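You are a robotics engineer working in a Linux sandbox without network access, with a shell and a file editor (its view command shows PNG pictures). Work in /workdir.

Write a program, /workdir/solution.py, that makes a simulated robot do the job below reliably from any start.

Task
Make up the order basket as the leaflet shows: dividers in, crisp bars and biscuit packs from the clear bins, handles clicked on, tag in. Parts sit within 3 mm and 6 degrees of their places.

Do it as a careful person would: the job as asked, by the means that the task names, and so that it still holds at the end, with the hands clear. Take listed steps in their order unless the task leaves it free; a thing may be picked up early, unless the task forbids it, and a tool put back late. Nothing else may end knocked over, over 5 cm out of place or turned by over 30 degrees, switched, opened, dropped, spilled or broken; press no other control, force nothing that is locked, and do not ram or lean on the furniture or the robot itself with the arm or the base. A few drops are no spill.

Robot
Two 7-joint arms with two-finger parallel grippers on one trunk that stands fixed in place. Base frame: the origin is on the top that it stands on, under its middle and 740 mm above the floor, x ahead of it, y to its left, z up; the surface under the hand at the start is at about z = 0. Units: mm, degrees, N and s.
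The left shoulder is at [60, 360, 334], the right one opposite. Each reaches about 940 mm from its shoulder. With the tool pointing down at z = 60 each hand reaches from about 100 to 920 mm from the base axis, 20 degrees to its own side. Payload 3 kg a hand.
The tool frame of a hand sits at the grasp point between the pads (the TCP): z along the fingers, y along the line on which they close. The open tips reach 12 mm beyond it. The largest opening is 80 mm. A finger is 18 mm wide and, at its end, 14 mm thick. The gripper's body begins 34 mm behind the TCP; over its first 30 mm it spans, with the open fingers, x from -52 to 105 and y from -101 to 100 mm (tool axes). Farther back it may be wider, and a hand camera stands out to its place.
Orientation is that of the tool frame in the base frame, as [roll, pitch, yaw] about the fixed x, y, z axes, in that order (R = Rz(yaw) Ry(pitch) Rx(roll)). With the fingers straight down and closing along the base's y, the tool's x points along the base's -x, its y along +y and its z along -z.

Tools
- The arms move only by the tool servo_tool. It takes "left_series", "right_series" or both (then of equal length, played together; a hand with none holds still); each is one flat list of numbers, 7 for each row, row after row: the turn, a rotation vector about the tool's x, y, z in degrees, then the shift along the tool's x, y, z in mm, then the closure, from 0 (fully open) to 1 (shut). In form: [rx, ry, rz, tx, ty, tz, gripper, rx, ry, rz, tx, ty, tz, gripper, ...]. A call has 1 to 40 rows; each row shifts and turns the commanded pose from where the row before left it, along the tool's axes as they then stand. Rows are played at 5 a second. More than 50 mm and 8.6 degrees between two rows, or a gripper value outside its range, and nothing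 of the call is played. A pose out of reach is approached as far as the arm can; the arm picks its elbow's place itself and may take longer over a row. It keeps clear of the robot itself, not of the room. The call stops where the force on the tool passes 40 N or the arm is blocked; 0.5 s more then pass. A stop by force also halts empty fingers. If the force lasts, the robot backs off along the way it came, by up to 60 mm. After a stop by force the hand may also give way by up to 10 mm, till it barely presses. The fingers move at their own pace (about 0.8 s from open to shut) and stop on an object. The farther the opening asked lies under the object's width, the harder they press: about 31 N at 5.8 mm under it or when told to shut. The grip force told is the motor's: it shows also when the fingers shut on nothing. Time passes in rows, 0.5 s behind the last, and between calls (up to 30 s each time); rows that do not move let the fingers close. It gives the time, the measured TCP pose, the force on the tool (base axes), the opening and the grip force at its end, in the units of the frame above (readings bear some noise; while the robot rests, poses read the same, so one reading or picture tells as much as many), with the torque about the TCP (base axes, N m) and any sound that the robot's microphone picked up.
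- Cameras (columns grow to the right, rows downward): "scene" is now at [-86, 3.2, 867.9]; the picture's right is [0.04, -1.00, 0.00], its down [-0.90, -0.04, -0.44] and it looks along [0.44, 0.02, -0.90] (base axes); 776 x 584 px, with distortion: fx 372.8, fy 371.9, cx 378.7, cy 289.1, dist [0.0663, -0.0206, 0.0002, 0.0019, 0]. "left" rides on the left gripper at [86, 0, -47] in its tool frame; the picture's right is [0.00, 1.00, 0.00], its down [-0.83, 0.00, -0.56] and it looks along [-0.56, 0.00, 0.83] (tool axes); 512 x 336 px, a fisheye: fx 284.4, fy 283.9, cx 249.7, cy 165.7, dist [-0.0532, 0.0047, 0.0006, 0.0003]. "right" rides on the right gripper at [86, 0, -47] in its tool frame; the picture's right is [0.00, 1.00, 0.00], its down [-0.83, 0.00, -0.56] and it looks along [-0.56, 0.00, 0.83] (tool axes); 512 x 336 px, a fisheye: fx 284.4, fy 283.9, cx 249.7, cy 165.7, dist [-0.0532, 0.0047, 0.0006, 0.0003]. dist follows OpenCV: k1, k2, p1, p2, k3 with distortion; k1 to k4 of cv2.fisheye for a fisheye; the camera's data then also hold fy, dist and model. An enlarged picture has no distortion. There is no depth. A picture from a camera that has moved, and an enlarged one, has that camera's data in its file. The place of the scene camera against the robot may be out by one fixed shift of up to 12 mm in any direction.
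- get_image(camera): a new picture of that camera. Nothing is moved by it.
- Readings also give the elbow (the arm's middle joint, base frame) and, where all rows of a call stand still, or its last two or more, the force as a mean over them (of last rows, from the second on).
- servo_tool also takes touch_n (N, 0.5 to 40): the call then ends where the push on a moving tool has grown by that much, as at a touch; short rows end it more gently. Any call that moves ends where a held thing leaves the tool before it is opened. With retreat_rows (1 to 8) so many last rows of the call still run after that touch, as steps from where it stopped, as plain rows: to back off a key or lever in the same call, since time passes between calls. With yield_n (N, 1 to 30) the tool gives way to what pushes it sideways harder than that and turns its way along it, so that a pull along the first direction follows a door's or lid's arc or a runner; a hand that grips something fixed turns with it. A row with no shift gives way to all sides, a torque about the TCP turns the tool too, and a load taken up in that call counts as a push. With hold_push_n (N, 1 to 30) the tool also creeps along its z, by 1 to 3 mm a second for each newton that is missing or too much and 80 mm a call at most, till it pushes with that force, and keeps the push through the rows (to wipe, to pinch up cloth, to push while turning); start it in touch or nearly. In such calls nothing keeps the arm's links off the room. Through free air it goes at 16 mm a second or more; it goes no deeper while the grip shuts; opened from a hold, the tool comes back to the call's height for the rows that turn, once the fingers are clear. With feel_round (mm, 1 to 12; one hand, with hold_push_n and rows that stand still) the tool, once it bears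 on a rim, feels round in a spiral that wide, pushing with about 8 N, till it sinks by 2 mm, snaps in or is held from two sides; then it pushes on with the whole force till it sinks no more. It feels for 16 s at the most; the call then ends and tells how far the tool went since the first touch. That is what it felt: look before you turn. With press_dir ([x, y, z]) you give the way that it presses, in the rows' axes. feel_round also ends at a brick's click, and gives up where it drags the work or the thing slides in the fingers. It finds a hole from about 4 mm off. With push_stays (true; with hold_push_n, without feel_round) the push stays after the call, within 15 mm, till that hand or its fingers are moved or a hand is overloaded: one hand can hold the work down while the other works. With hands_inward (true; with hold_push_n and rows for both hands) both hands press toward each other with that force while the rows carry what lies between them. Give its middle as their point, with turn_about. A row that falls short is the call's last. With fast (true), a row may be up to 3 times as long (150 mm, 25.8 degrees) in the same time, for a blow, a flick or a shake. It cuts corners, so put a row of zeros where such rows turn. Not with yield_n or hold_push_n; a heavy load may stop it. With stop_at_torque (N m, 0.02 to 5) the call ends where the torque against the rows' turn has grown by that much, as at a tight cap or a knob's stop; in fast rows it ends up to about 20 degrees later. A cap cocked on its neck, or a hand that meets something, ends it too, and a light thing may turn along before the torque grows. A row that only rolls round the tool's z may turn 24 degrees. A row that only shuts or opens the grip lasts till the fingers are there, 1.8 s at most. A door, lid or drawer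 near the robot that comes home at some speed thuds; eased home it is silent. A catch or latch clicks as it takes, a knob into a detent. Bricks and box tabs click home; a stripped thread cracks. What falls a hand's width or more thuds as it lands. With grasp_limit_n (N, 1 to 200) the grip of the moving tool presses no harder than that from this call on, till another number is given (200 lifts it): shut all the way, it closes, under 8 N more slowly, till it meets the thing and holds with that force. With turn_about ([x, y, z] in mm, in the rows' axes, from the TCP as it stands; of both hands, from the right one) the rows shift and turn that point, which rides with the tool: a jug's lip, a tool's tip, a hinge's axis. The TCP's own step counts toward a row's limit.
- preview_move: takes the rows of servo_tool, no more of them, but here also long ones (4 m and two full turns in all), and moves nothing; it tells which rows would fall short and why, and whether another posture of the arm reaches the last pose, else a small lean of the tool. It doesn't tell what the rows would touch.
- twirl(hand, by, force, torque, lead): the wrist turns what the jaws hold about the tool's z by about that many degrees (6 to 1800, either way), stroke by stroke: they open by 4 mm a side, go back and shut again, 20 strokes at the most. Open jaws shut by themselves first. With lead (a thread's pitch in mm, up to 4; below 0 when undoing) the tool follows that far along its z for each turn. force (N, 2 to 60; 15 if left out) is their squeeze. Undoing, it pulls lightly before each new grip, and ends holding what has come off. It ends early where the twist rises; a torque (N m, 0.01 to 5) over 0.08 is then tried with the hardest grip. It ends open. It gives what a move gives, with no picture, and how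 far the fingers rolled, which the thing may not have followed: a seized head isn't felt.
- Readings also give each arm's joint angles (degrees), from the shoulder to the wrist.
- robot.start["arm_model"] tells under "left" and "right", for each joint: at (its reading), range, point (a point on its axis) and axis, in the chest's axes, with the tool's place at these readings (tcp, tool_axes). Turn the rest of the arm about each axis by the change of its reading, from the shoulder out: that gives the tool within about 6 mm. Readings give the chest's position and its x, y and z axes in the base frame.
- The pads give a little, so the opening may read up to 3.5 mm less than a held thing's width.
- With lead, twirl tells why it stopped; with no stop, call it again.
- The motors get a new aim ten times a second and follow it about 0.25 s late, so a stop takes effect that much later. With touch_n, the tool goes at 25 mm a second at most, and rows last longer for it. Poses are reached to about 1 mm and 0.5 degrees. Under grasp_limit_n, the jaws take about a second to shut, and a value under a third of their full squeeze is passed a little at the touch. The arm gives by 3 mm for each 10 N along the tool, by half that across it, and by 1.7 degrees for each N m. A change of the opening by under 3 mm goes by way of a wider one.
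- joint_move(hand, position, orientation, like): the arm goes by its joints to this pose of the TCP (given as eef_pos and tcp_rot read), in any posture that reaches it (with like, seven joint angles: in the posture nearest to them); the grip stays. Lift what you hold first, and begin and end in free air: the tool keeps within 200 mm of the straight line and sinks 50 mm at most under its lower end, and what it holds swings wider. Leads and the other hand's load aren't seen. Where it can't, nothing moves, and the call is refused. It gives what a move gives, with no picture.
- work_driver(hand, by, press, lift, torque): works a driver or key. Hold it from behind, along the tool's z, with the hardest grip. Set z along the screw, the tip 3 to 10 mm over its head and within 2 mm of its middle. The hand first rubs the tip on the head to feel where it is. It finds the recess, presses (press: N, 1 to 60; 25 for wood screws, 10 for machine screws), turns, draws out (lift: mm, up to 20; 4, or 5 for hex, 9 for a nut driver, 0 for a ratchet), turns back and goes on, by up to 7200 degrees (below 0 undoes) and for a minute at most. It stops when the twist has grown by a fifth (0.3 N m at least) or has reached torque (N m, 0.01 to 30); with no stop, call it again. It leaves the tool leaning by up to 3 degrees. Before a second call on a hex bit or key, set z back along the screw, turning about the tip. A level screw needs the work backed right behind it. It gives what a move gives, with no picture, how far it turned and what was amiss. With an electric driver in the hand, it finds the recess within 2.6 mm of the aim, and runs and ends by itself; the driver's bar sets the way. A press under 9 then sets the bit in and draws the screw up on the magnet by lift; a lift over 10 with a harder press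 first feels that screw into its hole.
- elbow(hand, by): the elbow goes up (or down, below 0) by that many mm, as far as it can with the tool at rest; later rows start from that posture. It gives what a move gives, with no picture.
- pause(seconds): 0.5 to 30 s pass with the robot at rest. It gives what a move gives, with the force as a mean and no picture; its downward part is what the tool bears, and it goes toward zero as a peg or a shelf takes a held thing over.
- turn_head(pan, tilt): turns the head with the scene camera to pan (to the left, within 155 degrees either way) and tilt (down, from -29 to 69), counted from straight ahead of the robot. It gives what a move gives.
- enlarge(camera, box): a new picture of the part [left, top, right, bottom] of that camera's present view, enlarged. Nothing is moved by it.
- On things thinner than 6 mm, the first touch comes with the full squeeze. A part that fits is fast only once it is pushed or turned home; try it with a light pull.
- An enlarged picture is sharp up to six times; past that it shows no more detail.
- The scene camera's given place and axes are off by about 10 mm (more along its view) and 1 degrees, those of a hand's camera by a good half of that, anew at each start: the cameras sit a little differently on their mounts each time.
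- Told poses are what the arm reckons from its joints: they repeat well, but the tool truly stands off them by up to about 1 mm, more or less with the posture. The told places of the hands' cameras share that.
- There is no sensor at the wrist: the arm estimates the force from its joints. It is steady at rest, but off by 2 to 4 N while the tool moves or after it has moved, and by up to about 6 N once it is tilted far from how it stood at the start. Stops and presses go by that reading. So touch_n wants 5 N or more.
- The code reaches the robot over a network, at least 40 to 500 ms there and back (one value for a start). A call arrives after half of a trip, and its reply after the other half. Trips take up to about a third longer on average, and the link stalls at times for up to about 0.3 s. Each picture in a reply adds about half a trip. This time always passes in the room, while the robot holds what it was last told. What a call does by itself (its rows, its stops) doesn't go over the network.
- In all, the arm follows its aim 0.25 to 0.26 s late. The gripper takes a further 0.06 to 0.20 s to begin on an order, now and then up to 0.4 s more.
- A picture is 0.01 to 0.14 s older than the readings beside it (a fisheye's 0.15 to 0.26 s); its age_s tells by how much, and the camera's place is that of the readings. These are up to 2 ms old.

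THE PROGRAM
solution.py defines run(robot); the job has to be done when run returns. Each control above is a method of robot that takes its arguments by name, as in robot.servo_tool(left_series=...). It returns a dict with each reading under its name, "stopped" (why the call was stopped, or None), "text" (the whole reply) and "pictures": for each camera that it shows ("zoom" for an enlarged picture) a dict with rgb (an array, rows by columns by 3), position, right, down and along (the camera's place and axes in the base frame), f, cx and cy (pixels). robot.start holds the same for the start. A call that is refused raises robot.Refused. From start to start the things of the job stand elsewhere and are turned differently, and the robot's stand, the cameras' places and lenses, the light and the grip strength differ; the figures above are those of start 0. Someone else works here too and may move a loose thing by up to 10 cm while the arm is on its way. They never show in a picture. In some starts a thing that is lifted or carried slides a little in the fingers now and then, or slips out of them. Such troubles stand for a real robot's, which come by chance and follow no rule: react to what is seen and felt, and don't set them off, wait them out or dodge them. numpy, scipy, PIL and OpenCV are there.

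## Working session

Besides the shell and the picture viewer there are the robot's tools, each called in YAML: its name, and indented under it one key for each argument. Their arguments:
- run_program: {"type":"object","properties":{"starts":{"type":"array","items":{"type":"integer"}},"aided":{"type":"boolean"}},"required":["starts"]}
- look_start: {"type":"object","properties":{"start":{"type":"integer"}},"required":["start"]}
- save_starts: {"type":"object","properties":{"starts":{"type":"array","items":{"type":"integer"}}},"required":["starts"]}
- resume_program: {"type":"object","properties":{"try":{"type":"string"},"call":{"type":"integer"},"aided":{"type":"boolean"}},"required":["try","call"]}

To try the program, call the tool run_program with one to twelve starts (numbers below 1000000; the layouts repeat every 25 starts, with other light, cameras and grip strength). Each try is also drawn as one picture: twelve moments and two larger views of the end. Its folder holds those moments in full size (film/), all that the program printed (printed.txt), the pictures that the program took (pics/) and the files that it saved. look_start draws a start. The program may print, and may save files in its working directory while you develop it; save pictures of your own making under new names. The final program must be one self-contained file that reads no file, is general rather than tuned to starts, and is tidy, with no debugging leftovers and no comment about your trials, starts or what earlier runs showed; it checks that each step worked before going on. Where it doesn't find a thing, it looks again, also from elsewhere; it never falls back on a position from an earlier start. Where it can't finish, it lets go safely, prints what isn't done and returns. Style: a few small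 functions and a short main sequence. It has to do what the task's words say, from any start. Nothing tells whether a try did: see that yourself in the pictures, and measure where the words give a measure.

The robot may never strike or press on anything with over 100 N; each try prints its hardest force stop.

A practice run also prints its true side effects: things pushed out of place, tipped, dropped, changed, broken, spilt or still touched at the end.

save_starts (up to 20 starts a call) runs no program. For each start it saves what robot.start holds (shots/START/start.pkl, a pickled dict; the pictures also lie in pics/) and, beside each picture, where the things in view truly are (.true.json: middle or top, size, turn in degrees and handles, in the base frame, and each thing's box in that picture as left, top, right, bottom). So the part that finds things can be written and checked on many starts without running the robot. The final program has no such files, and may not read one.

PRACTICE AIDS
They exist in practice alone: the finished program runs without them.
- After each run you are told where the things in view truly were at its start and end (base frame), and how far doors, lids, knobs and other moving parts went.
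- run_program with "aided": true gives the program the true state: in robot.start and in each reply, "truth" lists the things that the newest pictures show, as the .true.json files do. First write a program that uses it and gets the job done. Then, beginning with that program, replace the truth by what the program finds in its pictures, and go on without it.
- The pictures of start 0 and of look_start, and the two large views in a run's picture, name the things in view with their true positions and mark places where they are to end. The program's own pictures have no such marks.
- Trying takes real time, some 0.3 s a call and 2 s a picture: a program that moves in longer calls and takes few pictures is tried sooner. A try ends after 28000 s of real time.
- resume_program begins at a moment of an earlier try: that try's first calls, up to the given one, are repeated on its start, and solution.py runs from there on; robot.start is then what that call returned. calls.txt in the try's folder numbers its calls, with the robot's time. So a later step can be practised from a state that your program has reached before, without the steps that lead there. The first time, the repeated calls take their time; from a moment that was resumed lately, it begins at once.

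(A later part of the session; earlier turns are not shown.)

```bash
cd /workdir && cat src/6_job.py; cat devsrc/trace.py devsrc/spy.py; cat mk.sh tr.sh ed.py
```

```text
# ------------------------------------------------------------------------------- what is known

SEARCH = ((0, 0), (0, 0), (2.2, 0), (-2.2, 0), (0, 2), (0, -2), (4.2, 0), (-4.2, 0))
PARTS = [kind for kind in LOOKS if kind not in ("basket", "leaflet", "pads")]


class Table:
    """The things that have been seen, and which of them are in their places."""

    def __init__(self):
        self.basket, self.leaflet = None, None
        self.loose, self.placed = [], {}

    def things(self):
        return [thing for thing in (self.basket, self.leaflet, *self.loose, *self.placed.values()) if thing]

    def covers(self, without=None):
        """What may hide a thing from a camera."""
        return FIXED + [b for thing in self.things() if thing is not without for b in thing.blocks()]

    def obstacles(self, without=None):
        """The things and the walls; the wall ahead is right behind the leaflet."""
        ahead = carry(self.leaflet.pose, np.array([[-210, 195, 0], [210, 195, 0]]))[:, 0].max() if self.leaflet else 700
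        walls = [block(frame(ahead + 500), (500, 3000, 3000)), block(frame(0, 1520), (3000, 500, 3000))]
        return walls + self.covers(without)[len(FIXED):]

    def place(self, step):
        return self.basket.pose @ ORDER[step][1]

    def landing(self, step):
        """Where a part is put: an outer bar keeps a little farther from the rib beside its lane."""
        kind, place = ORDER[step]
        return self.basket.pose @ frame(2 * np.sign(place[0, 3]) * (kind == "bar" and abs(place[0, 3]) > 40)) @ place

    def set_basket(self, pose):
        for thing in self.placed.values():
            thing.pose = pose @ inv(self.basket.pose) @ thing.pose
        self.basket = Thing("basket", pose)

    def follow_basket(self, view, load=()):
        """Corrects the basket's pose by a view, and tells whether that showed it."""
        covers = FIXED + list(load) + [b for thing in self.placed.values() for b in thing.blocks()]
        seen = sight(view, self.basket, covers, (10, 10, 1, 5, 0.15, 0.15))
        if seen.support < 0.6:
            found = find([view], "basket", covers)
            seen = sight(view, found[0], covers, (10, 10, 1, 5, 0.15, 0.15)) if found else seen
        if seen.support >= 0.6 and seen.shown > 0.2:
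            self.set_basket(upright(seen.pose @ frame(z=RIM), 0))
            return True

    def update(self, views, search=False):
        """Corrects the loose parts by the views; with search, or where one is gone, looks for more."""
        for thing in list(self.loose):
            now = weigh(views, thing, self.covers(thing))
            if now.votes > 0.04:
                thing.pose, thing.votes = now.pose, thing.votes + now.votes
            elif now.votes < -0.06:
                self.loose.remove(thing)
                search = True
        for kind in PARTS if search else ():
            found = find(views, kind, self.covers())
            self.loose += [thing for thing in found if gap(thing.pose, self.basket.pose) < 850]

    def candidates(self, kind):
        """The surest loose parts of a kind, as many as are still needed."""
        needed = KINDS[kind].count - sum(thing.kind == kind for thing in self.placed.values())
        return sorted((thing for thing in self.loose if thing.kind == kind), key=lambda thing: -thing.votes)[:needed]

    def error(self, step):
        """How far a placed part is from its place, and how far it is turned from it."""
        pose, place = self.placed[step].pose, self.place(step)
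        return gap(pose, place), norm(turn_between(pose, place))


# ------------------------------------------------------------------------------------ the job

class Job:
    def __init__(self, robot):
        self.arms = [Arm(robot, "right"), Arm(robot, "left")]
        self.workers, self.arm = list(self.arms), None
        self.table = Table()
        self.shunned, self.failed_arms = [], []

    def use(self, arm):
        """Parks the other arm, and gives what this one has to keep clear of."""
        other, self.arm = next(other for other in self.arms if other is not arm), arm
        blocks = self.table.obstacles() + ([] if self.table.leaflet else [floor_at(270)])
        other.park(blocks + arm.blocks())
        return blocks + other.blocks()

    def arm_costs(self):
        return {arm: 0.7 * (arm is not self.arm) + self.failed_arms.count(arm) for arm in self.workers}

    # -- looking round

    def get_ready(self):
        """Brings the hands up and away from the wall, finds the basket and measures the cameras on it."""
        for arm in self.arms:
            up = raised(arm.pose, max(350 - arm.pose[2, 3], 0))
            arm.go(up, frame(min(550 - up[0, 3], 0)) @ up)
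        views = {arm: self.sweep(arm) for arm in self.arms[::-1]}
        found = find(sum(views.values(), []), "basket", FIXED, ROUGHLY) or find(self.comb(), "basket", FIXED, ROUGHLY)
        if not found:
            raise Trouble("the basket is not to be seen")
        self.table.basket = found[0]
        for arm in self.arms:
            views[arm] += self.measure_camera(arm)
            for view in views[arm]:
                view.correct(arm.camera_fix)
        if not self.workers:
            raise Trouble("no camera could be measured")
        self.take_stock([view for arm in self.workers for view in views[arm]])

    def sweep(self, arm):
        views, blocks = [], self.use(arm)
        for posture in LOOKOUTS if arm.side == "right" else LOOKOUTS[:-1]:
            arm.travel(posture, blocks)
            views.append(arm.look())
        return views

    def comb(self, turn=0):
        """Closer views of the whole table."""
        views, middle = [], self.table.basket.pose[1, 3] if self.table.basket else -200
        for y, x in product(middle + np.arange(-520, 530, 260), (100, 350, 580)):
            arm = min(self.workers, key=lambda arm: abs(arm.linkage.points[0, 1] - y))
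            views.append(self.view_of(arm, (x, y, 0), turn, 440))
        return [view for view in views if view]

    def view_of(self, arm, point, turn, distance):
        try:
            return arm.look_at(np.array(point), turn, distance, self.use(arm))
        except Trouble:
            return None

    def measure_camera(self, arm):
        """Calibrates an arm's camera on the basket; an arm that gets no good views of it does no work."""
        views, basket = [], self.table.basket.pose
        for turn, along in ((0, -100), (-90, 0), (0, 100), (90, 0), (45, 0), (-45, 0)):
            point = (basket @ frame(along, 0, RIM))[:3, 3]
            if norm(basket[:2, 3] - arm.linkage.points[0, :2]) < 700:
                views += filter(None, [self.view_of(arm, point, turn, 360)])
            fix = calibrate(views, basket) if len(views) >= 4 else None
            if fix is not None:
                arm.camera_fix = fix
                return views
        self.workers.remove(arm)
        return []

    def take_stock(self, views):
        table = self.table
        for basket in find(views, "basket", FIXED)[:1]:
            table.set_basket(basket.pose)
        table.leaflet = next(iter(find(views, "leaflet", FIXED + table.basket.blocks())), table.leaflet)
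        table.update(views, search=True)

    # -- fetching

    def hover(self, arm, way, without=None):
        blocks = self.use(arm)
        found = arm.linkage.posture(between(way.poses, 2), self.table.obstacles(without), arm.joints)
        if not found:
            raise Trouble("the arm finds no posture")
        arm.travel(found[0], blocks, way.poses[-1])

    def choose(self, step):
        """Plans how to fetch a part for this step; where none is known or in reach, looks round again."""
        table = self.table
        for turn in (0, 60, -60, None):
            things = table.candidates(ORDER[step][0])
            plan = things and plan_carry(self.arm_costs(), things, table.landing(step), table.obstacles, self.shunned)
            if plan or turn is None:
                return plan
            self.take_stock(self.comb(turn))

    def look_before_pick(self, arm, thing):
        """Upright parts are looked at from the side, since their ends do not show from straight above."""
        above = arm.aim
        if KINDS[thing.kind].stands:
            arm.go(min((above @ frame(y=side) for side in (90, -90)), key=lambda pose: pose[0, 3]))
        view, votes = arm.look(), thing.votes
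        if KINDS[thing.kind].stands:
            arm.go(above)
        self.table.update([view])
        if thing not in self.table.loose or thing.votes == votes:
            self.table.loose = [other for other in self.table.loose if other is not thing]
            self.table.update([view], search=True)
            raise Trouble("the %s is not where it was" % thing.kind)

    def reach_round(self, arm, low, clear, width):
        """Lowers the open fingers round a part. Where a clear bin's wall stops one, it keeps closer to the part."""
        for side in (0, 1, -1):
            aside = frame(y=side * (arm.asked_opening - width) / 2)
            arm.go(clear @ aside, speed=40)
            if arm.move(low @ aside, speed=25, touch_n=7):
                return
            if arm.pose[2, 3] < low[2, 3] + 10:
                arm.grip(width + 2)
                arm.move(low @ aside, speed=15, touch_n=7)
                return
            arm.go(clear @ aside, speed=40)
        raise Trouble("something is in the way of the fingers")

    def pick(self, plan):
        arm, (thing, hold, flip, skew, roll) = plan.arm, plan.grasp
        self.shunned.append(plan.way.poses[0])
        arm.grip(plan.way.opening)
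        self.hover(arm, plan.way, thing)
        self.look_before_pick(arm, thing)
        way = way_to_pick(*plan.grasp, self.table.obstacles(thing))
        if not way:
            raise Trouble("there is no room for the hand")
        low, clear, top = way.poses
        arm.go(top, clear)
        self.reach_round(arm, low, clear, hold.width)
        arm.grip(0, grasp_limit_n=200 if KINDS[thing.kind].stands else 12)
        slack = hold.width * (1 / np.cos(np.radians(abs(skew) + abs(roll))) - 1) + abs(skew) / 4 + abs(roll) / 7
        if not max(hold.width - 4, 1.5) < arm.opening < hold.width + 2 + slack:
            arm.grip(way.opening)
            raise Trouble("the fingers missed the %s" % thing.kind)
        self.shunned.pop()
        self.table.loose.remove(thing)
        askew = np.clip((arm.opening - hold.width + 0.3) / (slack + 0.01), 0, 1)
        arm.held, arm.hold = thing, hold
        arm.in_hand = inv(raised(frame(yaw=flip) @ hold.tool(askew * skew, askew * roll), arm.pose[2, 3] - low[2, 3]))
        arm.go(raised(arm.aim, 35), speed=60)
        arm.go(top)

    # -- putting in

    def line_up(self, arm, step, turn):
        """The way to put the held part, by a fresh look at it and at the basket."""
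        view, kind = arm.look(), arm.held.kind
        seen = sight(view, Thing(kind, view.tool @ arm.in_hand), [], (4, 0.6, 2, 1, 2, 0.6))
        if seen.support > 0.6 and not KINDS[kind].stands:
            arm.in_hand = inv(view.tool) @ seen.pose
        self.table.follow_basket(view, Thing(kind, arm.aim @ arm.in_hand).blocks())
        way = self.way_in(arm, step, turn)
        if not way:
            raise Trouble("there is no room for the hand")
        return way

    def way_in(self, arm, step, turn):
        place = self.table.landing(step) @ frame(yaw=turn)
        return way_to_put(arm.held.kind, inv(arm.in_hand), arm.hold.width, place, self.table.obstacles())

    def put(self, arm, step):
        kind, table = arm.held.kind, self.table
        ways = [(self.way_in(arm, step, turn), turn) for turn in ((0,) if kind == "tag" else (0, 180))]
        _, way, turn = best_way({arm: 0}, ways, table.obstacles())
        self.hover(arm, way)
        way = self.line_up(arm, step, turn)
        arm.go(*way.poses[:0:-1])
        for along, across in SEARCH:
            way = self.line_up(arm, step, turn) if KINDS[kind].stands else way
            low, clear, top = way.poses
            if self.lower(arm, low, along, across):
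                break
            arm.go(raised(arm.pose, clear[2, 3] - arm.pose[2, 3]), clear, speed=40)
        else:
            raise Trouble("the %s does not go in" % kind)
        arm.held = None
        table.placed[step] = Thing(kind, table.place(step))
        arm.grip(way.opening)
        arm.go(raised(arm.aim, clear[2, 3] - low[2, 3]), speed=60)
        arm.go(top)

    def lower(self, arm, low, along, across):
        """Lowers the held part to its place, a little aside of it; False if it stops on the way."""
        kind = arm.held.kind
        end = np.sign(arm.in_hand[0, 0]) * KINDS[kind].solids[0][1][0]

        def tool(out, height, tilt=0.0):
            """The tool's pose for the part's lower corner on the camera's side."""
            corner = frame(end + np.sign(end) * out, across, height, pitch=np.sign(end) * tilt)
            return low @ arm.in_hand @ corner @ frame(-end) @ inv(arm.in_hand)

        if not KINDS[kind].stands:
            if not arm.move(low, speed=25, touch_n=7):
                arm.move(raised(arm.pose, 2))
            return arm.pose[2, 3] < low[2, 3] + 12
        if kind == "divider":
            depth = RIM - FLOOR
            arm.go(tool(-6, depth + 3, 6), speed=50)
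            if arm.move(tool(2.5, depth - 5.5, 6), tool(2.5, depth - 8), speed=12, touch_n=7):
                arm.move(tool(2, -6), speed=20, touch_n=8)
            return arm.pose[2, 3] < low[2, 3] + 15
        depth = SOCKET_TOP - RIM
        arm.go(tool(along, depth + 4), speed=40)
        arm.move(tool(along, -4), speed=8, touch_n=7)
        if kind == "handle" and arm.pose[2, 3] < low[2, 3] + depth - 4:
            arm.move(raised(arm.aim, -12), speed=10, touch_n=16)
        return arm.pose[2, 3] < low[2, 3] + depth / 2

    # -- checking

    def measure(self, view, step):
        """Corrects a placed part's pose by a view, and tells whether that showed it."""
        thing = self.table.placed[step]
        if KINDS[thing.kind].stands:
            seen = sight(view, thing, self.table.covers(thing), (2, 2, 2, 2, 1, 1))
            seen = seen if seen.support > 0.55 and seen.shown > 0.3 else None
        else:
            seen = sight_near(view, thing, self.table.covers(thing), (8, 8, 0.5, 8, 0.3, 0.3),
                              [frame(9), frame(-9), frame(0, 7), frame(0, -7), frame(yaw=15), frame(yaw=-15)])
        if seen:
            thing.pose = seen.pose
        return bool(seen)

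    def draw(self, step):
        """Draws a bar or pack to its place, with the shut fingertips on its top."""
        table, thing = self.table, self.table.placed[step]
        blocks, place = table.obstacles(thing), table.place(step)
        arm, way, tool = best_way(self.arm_costs(), ways_to_draw(thing, place, blocks, self.shunned), blocks)
        low, clear, top = way.poses
        arm.grip(0, grasp_limit_n=200)
        self.hover(arm, way, thing)
        arm.go(clear)
        arm.move(raised(low, -6), speed=15, touch_n=6)
        lag = (place - thing.pose)[:2, 3] * 0.8 / max(gap(place, thing.pose), 2)
        goal = frame(*lag, arm.pose[2, 3] - 1.5 - (place @ tool)[2, 3]) @ place @ tool
        arm.move(raised(arm.pose, -1.5), goal, speed=10, touch_n=18)
        thing.pose = place
        arm.move(raised(arm.pose, 25), speed=50)
        arm.move(top)
        return low

    def settle(self, step):
        """Checks a part, and draws a bar or pack that lies askew to its place."""
        table, before, drawn_at = self.table, np.inf, None
        for attempt in range(7):
            view = self.arm.look()
            table.follow_basket(view)
            others = (self.view_of(self.arm, table.place(step)[:3, 3], turn, 300) for turn in (0, 90, -90))
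            if not any(view and self.measure(view, step) for view in chain([view], others)):
                raise Trouble("the %s is not in its place" % ORDER[step][0])
            if KINDS[ORDER[step][0]].stands:
                return
            shift, turn = table.error(step)
            if shift < 1.8 + attempt / 6 and turn < 3.5 + attempt / 3:
                return
            if shift + turn / 2 > 0.6 * before:
                self.shunned.append(drawn_at)
            before, drawn_at = shift + turn / 2, self.draw(step)

    def back_off(self):
        """Brings the working hand up; it keeps what it still holds."""
        arm = self.arm
        if arm.held and arm.opening < max(arm.hold.width - 6, 1.5):
            self.table.loose.append(arm.held)
            arm.held = None
        arm.move(raised(arm.pose, max(TRAVEL_HEIGHT + 80 * bool(arm.held) + 25 - arm.pose[2, 3], 1)), speed=100)

    def complete(self, step):
        self.failed_arms = []
        for attempt in range(4):
            try:
                if step not in self.table.placed:
                    if not self.arm.held:
                        plan = self.choose(step)
                        if not plan:
                            return False
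                        self.pick(plan)
                    self.put(self.arm, step)
                self.settle(step)
                return True
            except Trouble as trouble:
                print("Step %d: %s" % (step + 1, trouble))
                self.failed_arms.append(self.arm)
                self.back_off()
                if step in self.table.placed and attempt:
                    return True


def run(robot):
    job, done = Job(robot), 0
    try:
        job.get_ready()
        while done < len(ORDER) and job.complete(done):
            done += 1
        job.arm.park(job.use(job.arm))
    except Trouble as trouble:
        print("Stopped:", trouble)
    print("Not done: " + ", ".join(kind for kind, _ in ORDER[done:]) if ORDER[done:] else "The basket is made up.")


# development tracing
def _truth(kind):
    return [(true_thing(t),t) for t in (SPY.truth or []) if true_thing(t) and true_thing(t).kind==kind]
def _err(kind,pose):
    h=max(m[2]+k[2] for m,k in KINDS[kind].solids)/2 if kind!='leaflet' else 0
    c=carry(pose,np.array([[0,0,h]]))[0]; T=_truth(kind)
    if not T: return 'no truth'
    th,t=min(T,key=lambda a:norm(np.subtract(a[1]['centre'],c)))
    tc=np.array(t['centre']) if kind!='leaflet' else th.pose[:3,3]
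    e=pose[:3,:3].T@(c-tc)
    return '(%.1f %.1f %.1f y%.1f t%d)'%(*e,(heading(pose)-heading(th.pose)+90)%180-90,t['tilt'])
def _wrap(cls,name,before=None,after=None):
    f=getattr(cls,name)
    def g(self,*a,**k):
        if before: before(self,*a,**k)
        r=f(self,*a,**k)
        if after: after(self,r,*a,**k)
        return r
    setattr(cls,name,g)
JOB=[None]
def _look(arm):
    import sys
    fr=sys._getframe(2); names=[]
    while fr and len(names)<3:
        if fr.f_code.co_name not in('g','<dictcomp>'): names.append(fr.f_code.co_name)
        fr=fr.f_back
    t=JOB[0].table; SPY.tag='<'.join(names)
    SPY.extra=dict(things=[(x.kind,x.pose.copy()) for x in t.things()],placed={k:v.pose.copy() for k,v in t.placed.items()},held=(arm.held.kind,arm.in_hand.copy()) if arm.held else None,aim=arm.aim.copy(),fix=arm.camera_fix.copy())
_wrap(Arm,'look',_look)
_wrap(Job,'__init__',after=lambda s,r,robot:JOB.__setitem__(0,s))
def _stock(s,r,views):
    say('stock',[a.side for a in s.workers],' '.join('%s(%.0f,%.0f)%.2f'%(t.kind[:3],*t.pose[:2,3],t.votes) for t in s.table.things()))
_wrap(Job,'take_stock',after=_stock)
_wrap(Job,'measure_camera',after=lambda s,r,arm:say('camera',arm.side,len(r),arm.camera_fix[:3,3]))
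_wrap(Job,'pick',lambda s,p:say('PICK',p.grasp[0].kind,p.grasp[0].pose[:2,3],p.arm.side,'cost',float(p.cost),p.grasp[1].grip[[0,2],3],p.grasp[1].pitch,p.grasp[1].width,p.grasp[2:]),lambda s,r,p:say('  picked',p.arm.opening))
_wrap(Job,'look_before_pick',after=lambda s,r,arm,t:say('  seen',_err(t.kind,t.pose)))
_sight=sight; LAST={}
def sight(view,thing,*a,**k):
    r=_sight(view,thing,*a,**k); LAST[thing.kind]='%.2f/%.2f/%.2f'%(r.shown,r.support,r.firmness); return r
_sn=sight_near
def sight_near(view,thing,*a,**k):
    r=_sn(view,thing,*a,**k)
    if r: LAST[thing.kind]='%.2f/%.2f/%.2f'%(r.shown,r.support,r.firmness)
    return r
def _lined(s,r,arm,step,turn):
    d=frame(yaw=0)@arm.hold.tool()@arm.in_hand
    say('  lined: held',LAST.get(arm.held.kind),_err(arm.held.kind,arm.aim@arm.in_hand),'slid',d[:3,3],'pitch %.1f'%np.degrees(np.arcsin(-d[2,0])),'basket',LAST.get('basket'),_err('basket',s.table.basket.pose),'fall %.0f tilt %.0f cam %s'%((r.poses[0]@arm.in_hand)[2,3]-s.table.place(step)[2,3],np.degrees(np.arccos(min(1,(r.poses[0]@arm.in_hand)[2,2]))),'%d/%d'%(turn,np.sign(-arm.hold.grip[0,3]))))
_wrap(Job,'line_up',after=_lined)
_wrap(Job,'lower',after=lambda s,r,arm,low,a,b:KINDS[arm.held.kind].stands and say('  lowered',r,(a,b),arm.pose[:3,3]-low[:3,3],arm.force))
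def _meas(s,r,view,step):
    t=s.table.placed[step]; e=inv(s.table.place(step))@t.pose
    say('  measured',t.kind,r,LAST.get(t.kind),e[:3,3],'yaw %.1f'%heading(e),'vs truth',_err(t.kind,t.pose),'basket',LAST.get('basket'),_err('basket',s.table.basket.pose))
_wrap(Job,'measure',after=_meas)
def _drawn(s,low,step):
    e=inv(s.table.basket.pose)@low; say('  drawn',s.arm.side[0],e[:2,3].round(),'yaw %.0f lean %.0f'%(heading(e),np.degrees(np.arccos(min(1,-e[2,2])))),'dz %.1f'%(s.arm.touch[2,3]-low[2,3]))
_wrap(Job,'draw',after=_drawn)
def _moved(s,r,*a,**k):
    if k.get('touch_n')==6: s.touch=s.pose
_wrap(Arm,'move',after=_moved)


import sys as _sys, io as _io, pickle as _pk, time as _time, traceback as _tb
class Spy:
    """development wrapper: counts calls, keeps truth and picture metadata"""
    def __init__(s, robot):
        s.r=robot; s.start=robot.start; s.Refused=robot.Refused; s.n=0; s.log=[]; s.truth=robot.start.get('truth'); s.tag=''; s.read=robot.start; s.extra={}
    def __getattr__(s,name):
        f=getattr(s.r,name)
        def call(**kw):
            s.n+=1
            try: r=f(**kw)
            except s.Refused as e:
                print('   REFUSED',name,{k:np.round(v,1).tolist() if isinstance(v,list) and len(v)<8 else '' for k,v in kw.items()},'from',s.read.get(kw.get('hand','')+'_joint angles'),str(e)[:200]); raise
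            if 'hold_push_n' in kw and not getattr(s,'told',0): s.told=1; open('push.txt','w').write(r['text'])
            if 'clock' in r: s.read=r
            if r.get('pictures'):
                s.truth=r.get('truth')
                for c,p in r['pictures'].items():
                    s.log.append(dict(n=s.n,name=c,cam=kw.get('camera'),tag=s.tag,pic={k:v for k,v in p.items() if k!='rgb'},truth=s.truth,read={k:v for k,v in s.read.items() if k not in('pictures','text','truth','arm_model')},extra=dict(s.extra)))
            odd={k:(v.split('; the comm')[0].replace('the force on the tool changed by as much as was asked','TOUCH') if isinstance(v,str) else v) for k,v in r.items() if not k.startswith(('left_','right_','chest','head','left joints allow','right joints allow','stops so far')) and k not in('text','pictures','truth','clock') and not k.startswith('stopped in') and v}
            if odd: print('   [%d %s t=%.0f] %s'%(s.n,name,s.read['clock'],str(odd)[:260]))
            return r
        return call
    def save(s): _pk.dump(s.log,open('log.pkl','wb'))
def say(*a):
    print('[%d t=%.0f]'%(SPY.n,SPY.read['clock']),*[np.round(x,1).tolist() if isinstance(x,(np.ndarray,float)) else x for x in a])
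_run=run
def run(robot):
    global SPY
    SPY=Spy(robot); _out=_sys.stdout; _sys.stdout=_buf=_io.StringIO()
    try: _run(SPY)
    except Exception: _tb.print_exc(); print(_tb.format_exc())
    finally:
        SPY.save(); say('end; cpu',_time.process_time()); _sys.stdout=_out
        open('trace.txt','w').write(_buf.getvalue()); print('\n'.join(l[:150] for l in _buf.getvalue().splitlines() if l.startswith(('Step','Stopped','Not done','The basket','Trace','  File')) or 'Error' in l)[-700:])
cd /workdir; python3 build.py src/[0-9]_*.py truthlib.py devsrc/trace.py devsrc/spy.py && python3 -m pyflakes solution.py 2>/dev/null; python3 -c "exec(open('/workdir/solution.py').read())"
# usage: tr.sh run start [grep pattern]
cut -c1-200 /workdir/runs/$1_start$2/trace.txt | sed 's/the force on the tool changed by as much as was asked.*/TOUCH/; s/measured/meas/; s/vs truth/~/; s/lined: held/held/; s/basket/b/; s/, /,/g; s/ 0\.0 y/ y/g; s/ t0)/)/g' | grep -v "TOUCH'}$" | grep -E "${3:-.}"
def sub(f,a,b):
    s=open(f).read(); assert a in s,(f,a); open(f,'w').write(s.replace(a,b,1))
def cut(f,a,b,new):
    s=open(f).read(); i=s.index(a); j=s.index(b,i) if b else len(s); open(f,'w').write(s[:i]+new+s[j:])
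H,T,S,A,M,P,J=['/workdir/src/'+x+'.py' for x in('0_head','1_things','2_see','3_arm','4_move','5_plan','6_job')]
```

run_program:
  starts: [106,107,109,113]
  aided: true

```text
start 106: the program ran to its end; ended at 170 s after 78 calls; force stops 0; side effects: ob divider1 is still touched; picture: runs/021_start106/film.png
truly, at the start (base frame, mm): small order basket middle [172.0, 61.0, 39.0], turned -93.0 degrees; basket divider middle [430.0, 231.0, 46.0], turned -91.0 degrees; basket divider middle [424.0, -39.0, 46.0], turned -91.0 degrees; pick-up tag middle [427.0, 96.0, 34.0], turned -91.0 degrees; crisp bar middle [241.0, 532.0, 18.0], turned -88.0 degrees; crisp bar middle [289.0, 385.0, 18.0], turned 176.0 degrees; crisp bar middle [324.0, 624.0, 14.0], turned 54.0 degrees; crisp bar middle [528.0, 416.0, 14.0], turned -135.0 degrees; milk biscuit pack middle [333.0, 44.0, 15.0], turned 175.0 degrees; milk biscuit pack middle [319.0, -179.0, 19.0], turned -4.0 degrees; peach biscuit pack middle [114.0, -207.0, 15.0], turned 118.0 degrees; peach biscuit pack middle [246.0, -356.0, 15.0], turned 66.0 degrees; clip-on handle middle [412.0, 440.0, 53.0], turned -13.0 degrees; clip-on handle middle [437.0, -245.0, 53.0], turned 15.0 degrees; left handle holder middle [412.0, 440.0, 10.0], turned -103.0 degrees; grooved post middle [210.0, 665.0, 100.0], turned 90.0 degrees
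truly, at the end (base frame, mm): small order basket middle [172.0, 61.0, 39.0], turned -93.0 degrees; basket divider middle [430.0, 231.0, 46.0], turned -91.0 degrees; basket divider middle [60.0, -785.0, 423.0], turned 90.0 degrees; pick-up tag middle [427.0, 96.0, 34.0], turned -91.0 degrees; crisp bar middle [241.0, 532.0, 18.0], turned -88.0 degrees; crisp bar middle [289.0, 385.0, 18.0], turned 176.0 degrees; crisp bar middle [324.0, 624.0, 14.0], turned 54.0 degrees; crisp bar middle [528.0, 416.0, 14.0], turned -135.0 degrees; milk biscuit pack middle [333.0, 44.0, 15.0], turned 175.0 degrees; milk biscuit pack middle [319.0, -179.0, 19.0], turned -4.0 degrees; peach biscuit pack middle [114.0, -207.0, 15.0], turned 118.0 degrees; peach biscuit pack middle [246.0, -356.0, 15.0], turned 66.0 degrees; clip-on handle middle [412.0, 440.0, 53.0], turned -13.0 degrees; clip-on handle middle [437.0, -245.0, 53.0], turned 15.0 degrees; grooved post middle [210.0, 735.0, 100.0], turned -90.0 degrees; grooved post middle [210.0, 665.0, 100.0], turned 90.0 degrees
Step 1: no clear way for the arm
Step 1: no clear way for the arm
Step 1: no clear way for the arm
Step 1: no clear way for the arm
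Not done: divider, divider, bar, bar, bar, bar, milk, milk, peach, peach, handle, handle, tag

start 107: the program ran to its end; ended at 854 s after 430 calls; force stops 0; side effects: none; picture: runs/021_start107/film.png
truly, at the start (base frame, mm): small order basket middle [322.0, -36.0, 39.0], turned -89.0 degrees; basket divider middle [502.0, 75.0, 46.0], turned -97.0 degrees; basket divider middle [468.0, -193.0, 46.0], turned -97.0 degrees; pick-up tag middle [485.0, -59.0, 34.0], turned -97.0 degrees; crisp bar middle [345.0, 406.0, 18.0], turned -90.0 degrees; crisp bar middle [342.0, 350.0, 18.0], turned -93.0 degrees; crisp bar middle [340.0, 293.0, 18.0], turned -91.0 degrees; crisp bar middle [338.0, 236.0, 18.0], turned -94.0 degrees; milk biscuit pack middle [139.0, -190.0, 15.0], turned 178.0 degrees; milk biscuit pack middle [302.0, -378.0, 19.0], turned 45.0 degrees; peach biscuit pack middle [324.0, -527.0, 15.0], turned -106.0 degrees; peach biscuit pack middle [604.0, -394.0, 15.0], turned 23.0 degrees; clip-on handle middle [529.0, 316.0, 53.0], turned 2.0 degrees; clip-on handle middle [446.0, -389.0, 53.0], turned 0.0 degrees; leaflet middle [661.0, -55.0, 133.0], turned -92.0 degrees; left handle holder middle [529.0, 316.0, 10.0], turned -88.0 degrees
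truly, at the end (base frame, mm): small order basket middle [317.0, -38.0, 39.0], turned -89.0 degrees; basket divider middle [319.0, -117.0, 42.0], turned 1.0 degrees; basket divider middle [316.0, 41.0, 42.0], turned 1.0 degrees; pick-up tag middle [398.0, -37.0, 92.0], turned -89.0 degrees; crisp bar middle [317.0, 18.0, 18.0], turned -89.0 degrees; crisp bar middle [318.0, -94.0, 18.0], turned -88.0 degrees; crisp bar middle [317.0, -19.0, 18.0], turned 90.0 degrees; crisp bar middle [316.0, -57.0, 18.0], turned 91.0 degrees; milk biscuit pack middle [281.0, 87.0, 19.0], turned 0.0 degrees; milk biscuit pack middle [348.0, 88.0, 19.0], turned -180.0 degrees; peach biscuit pack middle [285.0, -164.0, 19.0], turned 1.0 degrees; peach biscuit pack middle [355.0, -163.0, 19.0], turned -179.0 degrees; clip-on handle middle [318.0, -94.0, 111.0], turned 91.0 degrees; clip-on handle middle [317.0, 18.0, 111.0], turned 91.0 degrees
Step 4: no clear way for the arm
Step 4: the move was refused: it found no way there; nothing moved
Step 7: the move was refused: it found no way there; nothing moved
Step 7: the move was refused: it found no way there; nothing moved
Step 8: no clear way for the arm
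The basket is made up.

start 109: the program ran to its end; ended at 830 s after 438 calls; force stops 0; side effects: none; picture: runs/021_start109/film.png
truly, at the start (base frame, mm): small order basket middle [344.0, -195.0, 39.0], turned -96.0 degrees; basket divider middle [494.0, -59.0, 46.0], turned -90.0 degrees; basket divider middle [493.0, -329.0, 46.0], turned -90.0 degrees; pick-up tag middle [493.0, -194.0, 34.0], turned -90.0 degrees; crisp bar middle [326.0, 243.0, 18.0], turned -93.0 degrees; crisp bar middle [97.0, -150.0, 14.0], turned 176.0 degrees; crisp bar middle [317.0, 129.0, 18.0], turned -93.0 degrees; crisp bar middle [312.0, 72.0, 18.0], turned -97.0 degrees; milk biscuit pack middle [329.0, -676.0, 15.0], turned 160.0 degrees; milk biscuit pack middle [553.0, -594.0, 15.0], turned 169.0 degrees; peach biscuit pack middle [355.0, -552.0, 19.0], turned -88.0 degrees; clip-on handle middle [511.0, 132.0, 53.0], turned -2.0 degrees; clip-on handle middle [464.0, -579.0, 53.0], turned -10.0 degrees; left handle holder middle [511.0, 132.0, 10.0], turned -92.0 degrees; right handle holder middle [464.0, -579.0, 10.0], turned -100.0 degrees; leaflet middle [656.0, -230.0, 133.0], turned -87.0 degrees
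truly, at the end (base frame, mm): small order basket middle [338.0, -193.0, 39.0], turned -95.0 degrees; basket divider middle [345.0, -114.0, 42.0], turned -6.0 degrees; basket divider middle [331.0, -271.0, 42.0], turned 175.0 degrees; pick-up tag middle [419.0, -200.0, 92.0], turned -95.0 degrees; crisp bar middle [338.0, -174.0, 18.0], turned 84.0 degrees; crisp bar middle [332.0, -248.0, 18.0], turned 85.0 degrees; crisp bar middle [341.0, -137.0, 18.0], turned 84.0 degrees; crisp bar middle [336.0, -212.0, 18.0], turned 87.0 degrees; milk biscuit pack middle [383.0, -70.0, 19.0], turned -5.0 degrees; milk biscuit pack middle [314.0, -66.0, 19.0], turned 176.0 degrees; peach biscuit pack middle [292.0, -315.0, 19.0], turned 175.0 degrees; peach biscuit pack middle [362.0, -320.0, 19.0], turned -5.0 degrees; clip-on handle middle [343.0, -137.0, 111.0], turned 85.0 degrees; clip-on handle middle [333.0, -248.0, 111.0], turned 85.0 degrees
The basket is made up.

start 113: the program ran to its end; ended at 603 s after 368 calls; force stops 1, the hardest at 40 N; side effects: ob milk1 is still touched; picture: runs/021_start113/film.png
truly, at the start (base frame, mm): small order basket middle [269.0, -394.0, 39.0], turned -107.0 degrees; basket divider middle [471.0, -264.0, 46.0], turned -87.0 degrees; basket divider middle [486.0, -534.0, 46.0], turned -87.0 degrees; pick-up tag middle [479.0, -399.0, 34.0], turned -87.0 degrees; crisp bar middle [320.0, 47.0, 18.0], turned -87.0 degrees; crisp bar middle [321.0, -10.0, 18.0], turned -90.0 degrees; crisp bar middle [115.0, -52.0, 14.0], turned -30.0 degrees; crisp bar middle [323.0, -124.0, 18.0], turned -91.0 degrees; milk biscuit pack middle [326.0, -662.0, 19.0], turned -128.0 degrees; milk biscuit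 pack middle [538.0, -751.0, 15.0], turned 136.0 degrees; peach biscuit pack middle [338.0, -854.0, 15.0], turned 60.0 degrees; peach biscuit pack middle [74.0, -619.0, 15.0], turned -21.0 degrees; clip-on handle middle [521.0, -25.0, 53.0], turned 7.0 degrees; clip-on handle middle [451.0, -727.0, 53.0], turned 1.0 degrees; left handle holder middle [521.0, -25.0, 10.0], turned -83.0 degrees; divider holder middle [479.0, -399.0, 10.0], turned -87.0 degrees
truly, at the end (base frame, mm): small order basket middle [268.0, -392.0, 39.0], turned -107.0 degrees; basket divider middle [291.0, -317.0, 42.0], turned 163.0 degrees; basket divider middle [245.0, -467.0, 42.0], turned -17.0 degrees; pick-up tag middle [479.0, -399.0, 34.0], turned -87.0 degrees; crisp bar middle [274.0, -375.0, 18.0], turned -107.0 degrees; crisp bar middle [247.0, -444.0, 18.0], turned 72.0 degrees; crisp bar middle [284.0, -340.0, 18.0], turned -106.0 degrees; crisp bar middle [262.0, -410.0, 18.0], turned -106.0 degrees; milk biscuit pack middle [339.0, -280.0, 19.0], turned -17.0 degrees; milk biscuit pack middle [61.0, -795.0, 426.0], turned 0.0 degrees; peach biscuit pack middle [338.0, -854.0, 15.0], turned 60.0 degrees; peach biscuit pack middle [74.0, -619.0, 15.0], turned -21.0 degrees; clip-on handle middle [521.0, -25.0, 53.0], turned 7.0 degrees; clip-on handle middle [451.0, -727.0, 53.0], turned 1.0 degrees; decimal point tile middle [249.0, 811.0, 43.0], turned -90.0 degrees; number one tile middle [249.0, 877.0, 43.0], turned -90.0 degrees
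Step 4: the hand finds no way to the place
Step 4: the hand finds no way to the place
Step 8: the milk does not go in
Step 8: the milk does not go in
Step 8: the milk does not go in
Step 8: the milk does not go in
Not done: milk, peach, peach, handle, handle, tag
```

```bash
cd /workdir && sh tr.sh 021 106; echo; sh tr.sh 021 107 'Step|REFUS|PICK'; echo; sh tr.sh 021 113 | tail -75
```

```text
[42 t=76] camera right 4 [-5.7,-0.5,-9.8]
[57 t=102] camera left 4 [-0.8,4.7,0.0]
[57 t=102] stock ['right','left'] bas(172,61)0.00 lea(516,97)0.31 han(437,-246)1.45 han(413,440)0.83 bar(288,383)1.36 bar(240,531)0.72 bar(529,414)0.69 bar(324,623)0.48 pea(116,-206)1.69 pea(249,-357
[57 t=102] PICK divider [424.3,-37.4] right cost 1.1 [0.0,62.0] 0 4 (0,0,0)
[66 t=149]   seen (-0.9 0.4 y-0.1)
[72 t=159]   picked 3.8
Step 1: no clear way for the arm
Step 1: no clear way for the arm
Step 1: no clear way for the arm
Step 1: no clear way for the arm
Not done: divider,divider,bar,bar,bar,bar,milk,milk,peach,peach,handle,handle,tag
[78 t=170] end; cpu 80.1

[53 t=100] PICK divider [469.7,-194.4] left cost 0.3 [0.0,62.0] 0 4 (180,0,0)
[75 t=170] PICK divider [504.4,74.3] left cost 0.3 [0.0,62.0] 0 4 (180,0,0)
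[97 t=210] PICK bar [343.5,407.5] left cost 8.5 [-45.0,27.0] 15 30 (180,0,0)
[122 t=258] PICK bar [342.1,348.2] right cost 10.2 [45.0,30.0] 0 30 (0,0,0)
Step 4: no clear way for the arm
[127 t=275] PICK bar [342.1,348.2] right cost 10.5 [-45.0,27.0] 0 30 (180,0,0)
   REFUSED joint_move {'hand': '','position': [297.2,350.4,227.0],'orientation': [180.0,0.0,-2.9],'like': [56.8,45.2,22.3,69.6,-16.8,68.4,-97.8]} from [28.2,13.5,20.9,62.9,-28.0,49.9
Step 4: the move was refused: it found no way there; nothing moved
[134 t=292] PICK bar [342.1,348.2] left cost 11.1 [-45.0,30.0] 15 30 (0,0,0)
[166 t=356] PICK bar [340.2,291.6] left cost 3.1 [-45.0,27.0] 15 30 (0,0,0)
[194 t=412] PICK bar [338.9,234.3] right cost 5.8 [-20.0,35.0] 0 30 (180,0,0)
[227 t=483] PICK milk [301.6,-380.0] left cost 5.2 [0.0,30.0] 0 47 (0,0,0)
   REFUSED joint_move {'hand': '','position': [301.6,-380.0,230.0],'orientation': [180.0,0.0,135.2],'like': [54.4,56.1,34.1,53.9,-28.5,76.9,37.4]} from [31.1,30.2,32.3,49.0,-21.8,74.
Step 7: the move was refused: it found no way there; nothing moved
[236 t=500] PICK milk [301.6,-380.0] left cost 5.6 [0.0,30.0] 0 47 (180,0,0)
   REFUSED joint_move {'hand': '','position': [301.6,-380.0,230.0],'orientation': [180.0,0.0,-44.8],'like': [55.1,55.7,32.5,54.1,-27.2,76.5,-143.1]} from [30.9,29.9,32.4,49.1,-21.5,7
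Step 7: the move was refused: it found no way there; nothing moved
[240 t=506] PICK milk [301.6,-380.0] right cost 8.1 [0.0,30.0] 30 47 (0,0,0)
[281 t=582] PICK milk [143.3,-187.5] left cost 8.9 [0.0,30.0] 15 47 (0,0,10)
Step 8: no clear way for the arm
[286 t=596] PICK milk [143.3,-187.5] left cost 11.1 [0.0,30.0] -15 47 (180,0,-10)
[310 t=645] PICK peach [601.8,-387.1] right cost 5.3 [0.0,30.0] 0 47 (180,0,0)
[332 t=687] PICK peach [329.3,-524.9] right cost 6.1 [0.0,30.0] 15 47 (180,0,0)
[350 t=717] PICK handle [446.8,-388.7] right cost 0.4 [16.0,87.0] 0 10 (0,0,0)
[373 t=754] PICK handle [529.6,316.4] left cost 1.1 [16.0,87.0] 0 10 (180,0,0)
[400 t=804] PICK tag [486.5,-64.5] left cost 0.2 [6.0,47.0] 0 4 (180,0,0)

[122 t=241] PICK bar [322.1,-11.2] right cost 11.9 [45.0,27.0] 15 30 (180,0,0)
[127 t=254]   seen (0.3 -0.6 -2.0 y-0.7)
[133 t=263]   picked 29.6
[137 t=270]   held 0.28/0.73/0.54 (1.2 -0.6 -2.2 y-0.3 t12) slid [-0.1,-0.0,-0.3] pitch 0.6 b 0.78/0.86/0.77 (-1.1 0.2 y-0.2) fall 33 tilt 18 cam 0/-1
[143 t=281]   meas bar True 1.00/0.82/0.79 [-5.1,-0.3,0.1] yaw -0.9 ~ (-1.1 0.2 0.1 y-0.2) b 0.93/0.89/0.79 (-0.9 -0.6 y-0.3)
Step 4: the hand finds no way to the place
[145 t=282]   meas bar True 1.00/0.88/0.86 [-4.8,-0.2,0.1] yaw -1.7 ~ (-0.0 0.3 0.1 y-1.1) b 0.90/0.88/0.78 (-0.9 0.2 y-0.3)
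Step 4: the hand finds no way to the place
[146 t=284] PICK bar [319.8,48.7] right cost 6.8 [45.0,27.0] 15 30 (0,0,0)
[150 t=298]   seen (-0.8 -0.1 -2.0 y-0.0)
[156 t=308]   picked 29.6
[160 t=314]   held 0.24/0.75/0.71 (-1.5 -1.0 -2.0 y0.8 t24) slid [-1.0,-0.0,0.6] pitch -0.9 b 0.85/0.81/0.75 (-0.1 0.1 y-0.3) fall 19 tilt 24 cam 180/-1
[166 t=324]   meas bar True 1.00/0.90/0.72 [2.3,-0.5,0.1] yaw -0.5 ~ (-0.4 -0.1 0.1 y0.2) b 0.99/0.86/0.78 (-0.3 -0.1 y-0.3)
[174 t=343]   drawn r [-19.0,-16.0] yaw -121 lean 30 dz 0.2
[175 t=343]   meas bar True 1.00/0.88/0.76 [0.2,-0.7,0.0] yaw -0.3 ~ (0.1 0.8 y-0.6) b 0.93/0.84/0.75 (-0.8 0.5 y-0.3)
[175 t=343] PICK bar [323.4,-125.6] right cost 7.4 [-45.0,30.0] 30 30 (0,0,0)
[179 t=355]   seen (-0.1 -0.2 -2.0 y-0.7)
[187 t=367]   picked 29.6
[191 t=374]   held 0.93/0.96/0.94 (0.9 0.5 0.1 y-0.7 t12) slid [0.4,-0.1,1.3] pitch 0.2 b 0.70/0.80/0.74 (-1.7 0.3 y-0.3) fall 11 tilt 12 cam 180/1
[197 t=385]   meas bar True 1.00/0.69/0.67 [-5.6,1.2,0.1] yaw 0.3 ~ (-0.2 1.2 0.1 y-1.0) b 0.91/0.85/0.75 (-1.5 0.3 y-0.3)
[205 t=404]   drawn r [20.0,-9.0] yaw -60 lean 20 dz 0.4
[206 t=404]   meas bar True 1.00/0.77/0.75 [-0.7,-0.6,0.2] yaw -1.0 ~ (0.0 -0.3 0.2 y-2.3) b 0.89/0.87/0.74 (-0.1 0.4 y-0.3)
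[206 t=404] PICK milk [325.2,-662.1] right cost 6.4 [0.0,30.0] 15 47 (180,0,0)
[210 t=411]   seen (-0.6 0.7 -2.0 y-1.2)
[216 t=420]   picked 47.0
[221 t=429]   held 0.87/0.83/0.79 (-1.7 0.5 -0.8 y-0.2) slid [0.1,0.1,1.4] pitch 0.4 b 0.42/0.65/0.42 (2.3 -0.9 y-0.5) fall 50 tilt 0 cam 180/0
[227 t=438]   meas milk True 1.00/0.75/0.66 [2.0,0.0,0.3] yaw 0.4 ~ (1.0 -1.2 0.3 y0.2) b 0.44/0.77/0.58 (0.2 -0.6 y-0.3)
[235 t=456]   drawn r [-125.0,31.0] yaw -30 lean 10 dz 0.1
[236 t=456]   meas milk True 1.00/0.79/0.76 [-1.4,0.0,0.4] yaw 0.4 ~ (-0.2 -1.1 0.4 y0.1) b 0.48/0.79/0.56 (-0.8 -0.7 y-0.3)
[236 t=456] PICK milk [535.3,-749.3] right cost 9.3 [0.0,30.0] 15 47 (0,0,0)
[241 t=464]   seen (0.2 0.1 2.0 y1.1)
[247 t=474]   picked 47.0
[251 t=480]   held 1.00/0.86/0.81 (-0.5 -0.2 0.2 y-0.4) slid [-0.0,-0.1,-2.0] pitch 1.1 b 0.37/0.82/0.65 (2.2 1.0 y0.4) fall 46 tilt 0 cam 0/0
   [253 servo_tool t=484] {'right hand out of reach,approached as far as the arm can': "row 1 (row 1: the arm would meet the robot's body; short by 5.0 mm and 0.0 degrees)"}
   [256 servo_tool t=486] {'right hand out of reach,approached as far as the arm can': "row 1 (row 1: the arm would meet the robot's body; short by 4.0 mm and 0.0 degrees)"}
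   [259 servo_tool t=489] {'right hand out of reach,approached as far as the arm can': "row 1 (row 1: the arm would meet the robot's body; short by 4.0 mm and 0.0 degrees)"}
   [262 servo_tool t=491] {'right hand out of reach,approached as far as the arm can': "row 1 (row 1: the arm would meet the robot's body; short by 4.0 mm and 0.0 degrees)"}
   [265 servo_tool t=494] {'right hand out of reach,approached as far as the arm can': "row 1 (row 1: the arm would meet the robot's body; short by 5.0 mm and 0.0 degrees)"}
   [268 servo_tool t=496] {'right hand out of reach,approached as far as the arm can': "row 1 (row 1: the arm would meet the robot's body; short by 5.0 mm and 0.0 degrees)"}
   [271 servo_tool t=499] {'right hand out of reach,approached as far as the arm can': "row 1 (row 1: the arm would meet the robot's body; short by 5.0 mm and 0.0 degrees)"}
   [274 servo_tool t=501] {'right hand out of reach,approached as far as the arm can': "row 1 (row 1: the arm would meet the robot's body; short by 5.0 mm and 0.0 degrees)"}
Step 8: the milk does not go in
[280 t=509]   held 1.00/0.90/0.84 (0.6 -0.3 -0.8 y0.4 t1) slid [0.2,-0.1,-1.9] pitch 1.0 b 0.38/0.83/0.62 (2.2 -0.1 y-0.2) fall 46 tilt 0 cam 0/0
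   [282 servo_tool t=512] {'right hand out of reach,approached as far as the arm can': "row 1 (row 1: the arm would meet the robot's body; short by 4.0 mm and 0.0 degrees)"}
   [285 servo_tool t=514] {'right hand out of reach,approached as far as the arm can': "row 1 (row 1: the arm would meet the robot's body; short by 5.0 mm and 0.0 degrees)"}
   [288 servo_tool t=517] {'right hand out of reach,approached as far as the arm can': "row 1 (row 1: the arm would meet the robot's body; short by 5.0 mm and 0.0 degrees)"}
   [290 servo_tool t=518] {'right hand out of reach,approached as far as the arm can': "row 1 (row 1: the arm would meet the robot's body; short by 3.0 mm and 0.0 degrees)"}
   [291 servo_tool t=519] {'right hand out of reach,approached as far as the arm can': "row 1 (row 1: the arm would meet the robot's body; short by 5.0 mm and 0.0 degrees)"}
   [294 servo_tool t=522] {'right hand out of reach,approached as far as the arm can': "row 4 (row 4: the arm would meet the robot's body; short by 4.0 mm and 0.0 degrees)"}
   [297 servo_tool t=525] {'right hand out of reach,approached as far as the arm can': "row 2 (row 2: the arm would meet the robot's body; short by 5.0 mm and 0.0 degrees)"}
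   [300 servo_tool t=527] {'right hand out of reach,approached as far as the arm can': "row 1 (row 1: the arm would meet the robot's body; short by 4.0 mm and 0.0 degrees)"}
   [303 servo_tool t=530] {'right hand out of reach,approached as far as the arm can': "row 1 (row 1: the arm would meet the robot's body; short by 4.0 mm and 0.0 degrees)"}
Step 8: the milk does not go in
[309 t=538]   held 1.00/0.91/0.86 (0.4 -0.9 -1.1 y0.8 t1) slid [-0.1,-0.1,-2.0] pitch 1.2 b 0.38/0.83/0.66 (2.1 0.3 y-0.1) fall 46 tilt 0 cam 0/0
   [311 servo_tool t=541] {'right hand out of reach,approached as far as the arm can': "row 3 (row 3: the arm would meet the robot's body; short by 5.0 mm and 0.0 degrees)"}
   [314 servo_tool t=544] {'right hand out of reach,approached as far as the arm can': "row 2 (row 2: the arm would meet the robot's body; short by 5.0 mm and 0.0 degrees)"}
   [317 servo_tool t=547] {'right hand out of reach,approached as far as the arm can': "row 3 (row 3: the arm would meet the robot's body; short by 5.0 mm and 0.0 degrees)"}
   [320 servo_tool t=550] {'right hand out of reach,approached as far as the arm can': "row 3 (row 3: the arm would meet the robot's body; short by 5.0 mm and 0.0 degrees)"}
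   [323 servo_tool t=552] {'right hand out of reach,approached as far as the arm can': "row 1 (row 1: the arm would meet the robot's body; short by 5.0 mm and 0.0 degrees)"}
   [326 servo_tool t=555] {'right hand out of reach,approached as far as the arm can': "row 1 (row 1: the arm would meet the robot's body; short by 5.0 mm and 0.0 degrees)"}
   [329 servo_tool t=557] {'right hand out of reach,approached as far as the arm can': "row 1 (row 1: the arm would meet the robot's body; short by 5.0 mm and 0.0 degrees)"}
   [332 servo_tool t=560] {'right hand out of reach,approached as far as the arm can': "row 4 (row 4: the arm would meet the robot's body; short by 5.0 mm and 0.0 degrees)"}
Step 8: the milk does not go in
[338 t=568]   held 1.00/0.89/0.82 (0.5 -0.7 -0.8 y-0.3 t1) slid [0.3,-0.0,-1.8] pitch 1.0 b 0.38/0.82/0.60 (2.2 0.1 y-0.2) fall 46 tilt 0 cam 0/0
   [340 servo_tool t=571] {'right hand out of reach,approached as far as the arm can': "row 1 (row 1: the arm would meet the robot's body; short by 5.0 mm and 0.0 degrees)"}
   [343 servo_tool t=574] {'right hand out of reach,approached as far as the arm can': "row 3 (row 3: the arm would meet the robot's body; short by 5.0 mm and 0.0 degrees)"}
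   [346 servo_tool t=577] {'right hand out of reach,approached as far as the arm can': "row 2 (row 2: the arm would meet the robot's body; short by 5.0 mm and 0.0 degrees)"}
   [349 servo_tool t=579] {'right hand out of reach,approached as far as the arm can': "row 1 (row 1: the arm would meet the robot's body; short by 4.0 mm and 0.0 degrees)"}
   [352 servo_tool t=582] {'right hand out of reach,approached as far as the arm can': "row 1 (row 1: the arm would meet the robot's body; short by 5.0 mm and 0.0 degrees)"}
   [355 servo_tool t=585] {'right hand out of reach,approached as far as the arm can': "row 3 (row 3: the arm would meet the robot's body; short by 4.0 mm and 0.0 degrees)"}
   [358 servo_tool t=587] {'right hand out of reach,approached as far as the arm can': "row 2 (row 2: the arm would meet the robot's body; short by 5.0 mm and 0.0 degrees)"}
   [361 servo_tool t=590] {'right hand out of reach,approached as far as the arm can': "row 1 (row 1: the arm would meet the robot's body; short by 5.0 mm and 0.0 degrees)"}
Step 8: the milk does not go in
Not done: milk,peach,peach,handle,handle,tag
[368 t=603] end; cpu 89.9
```

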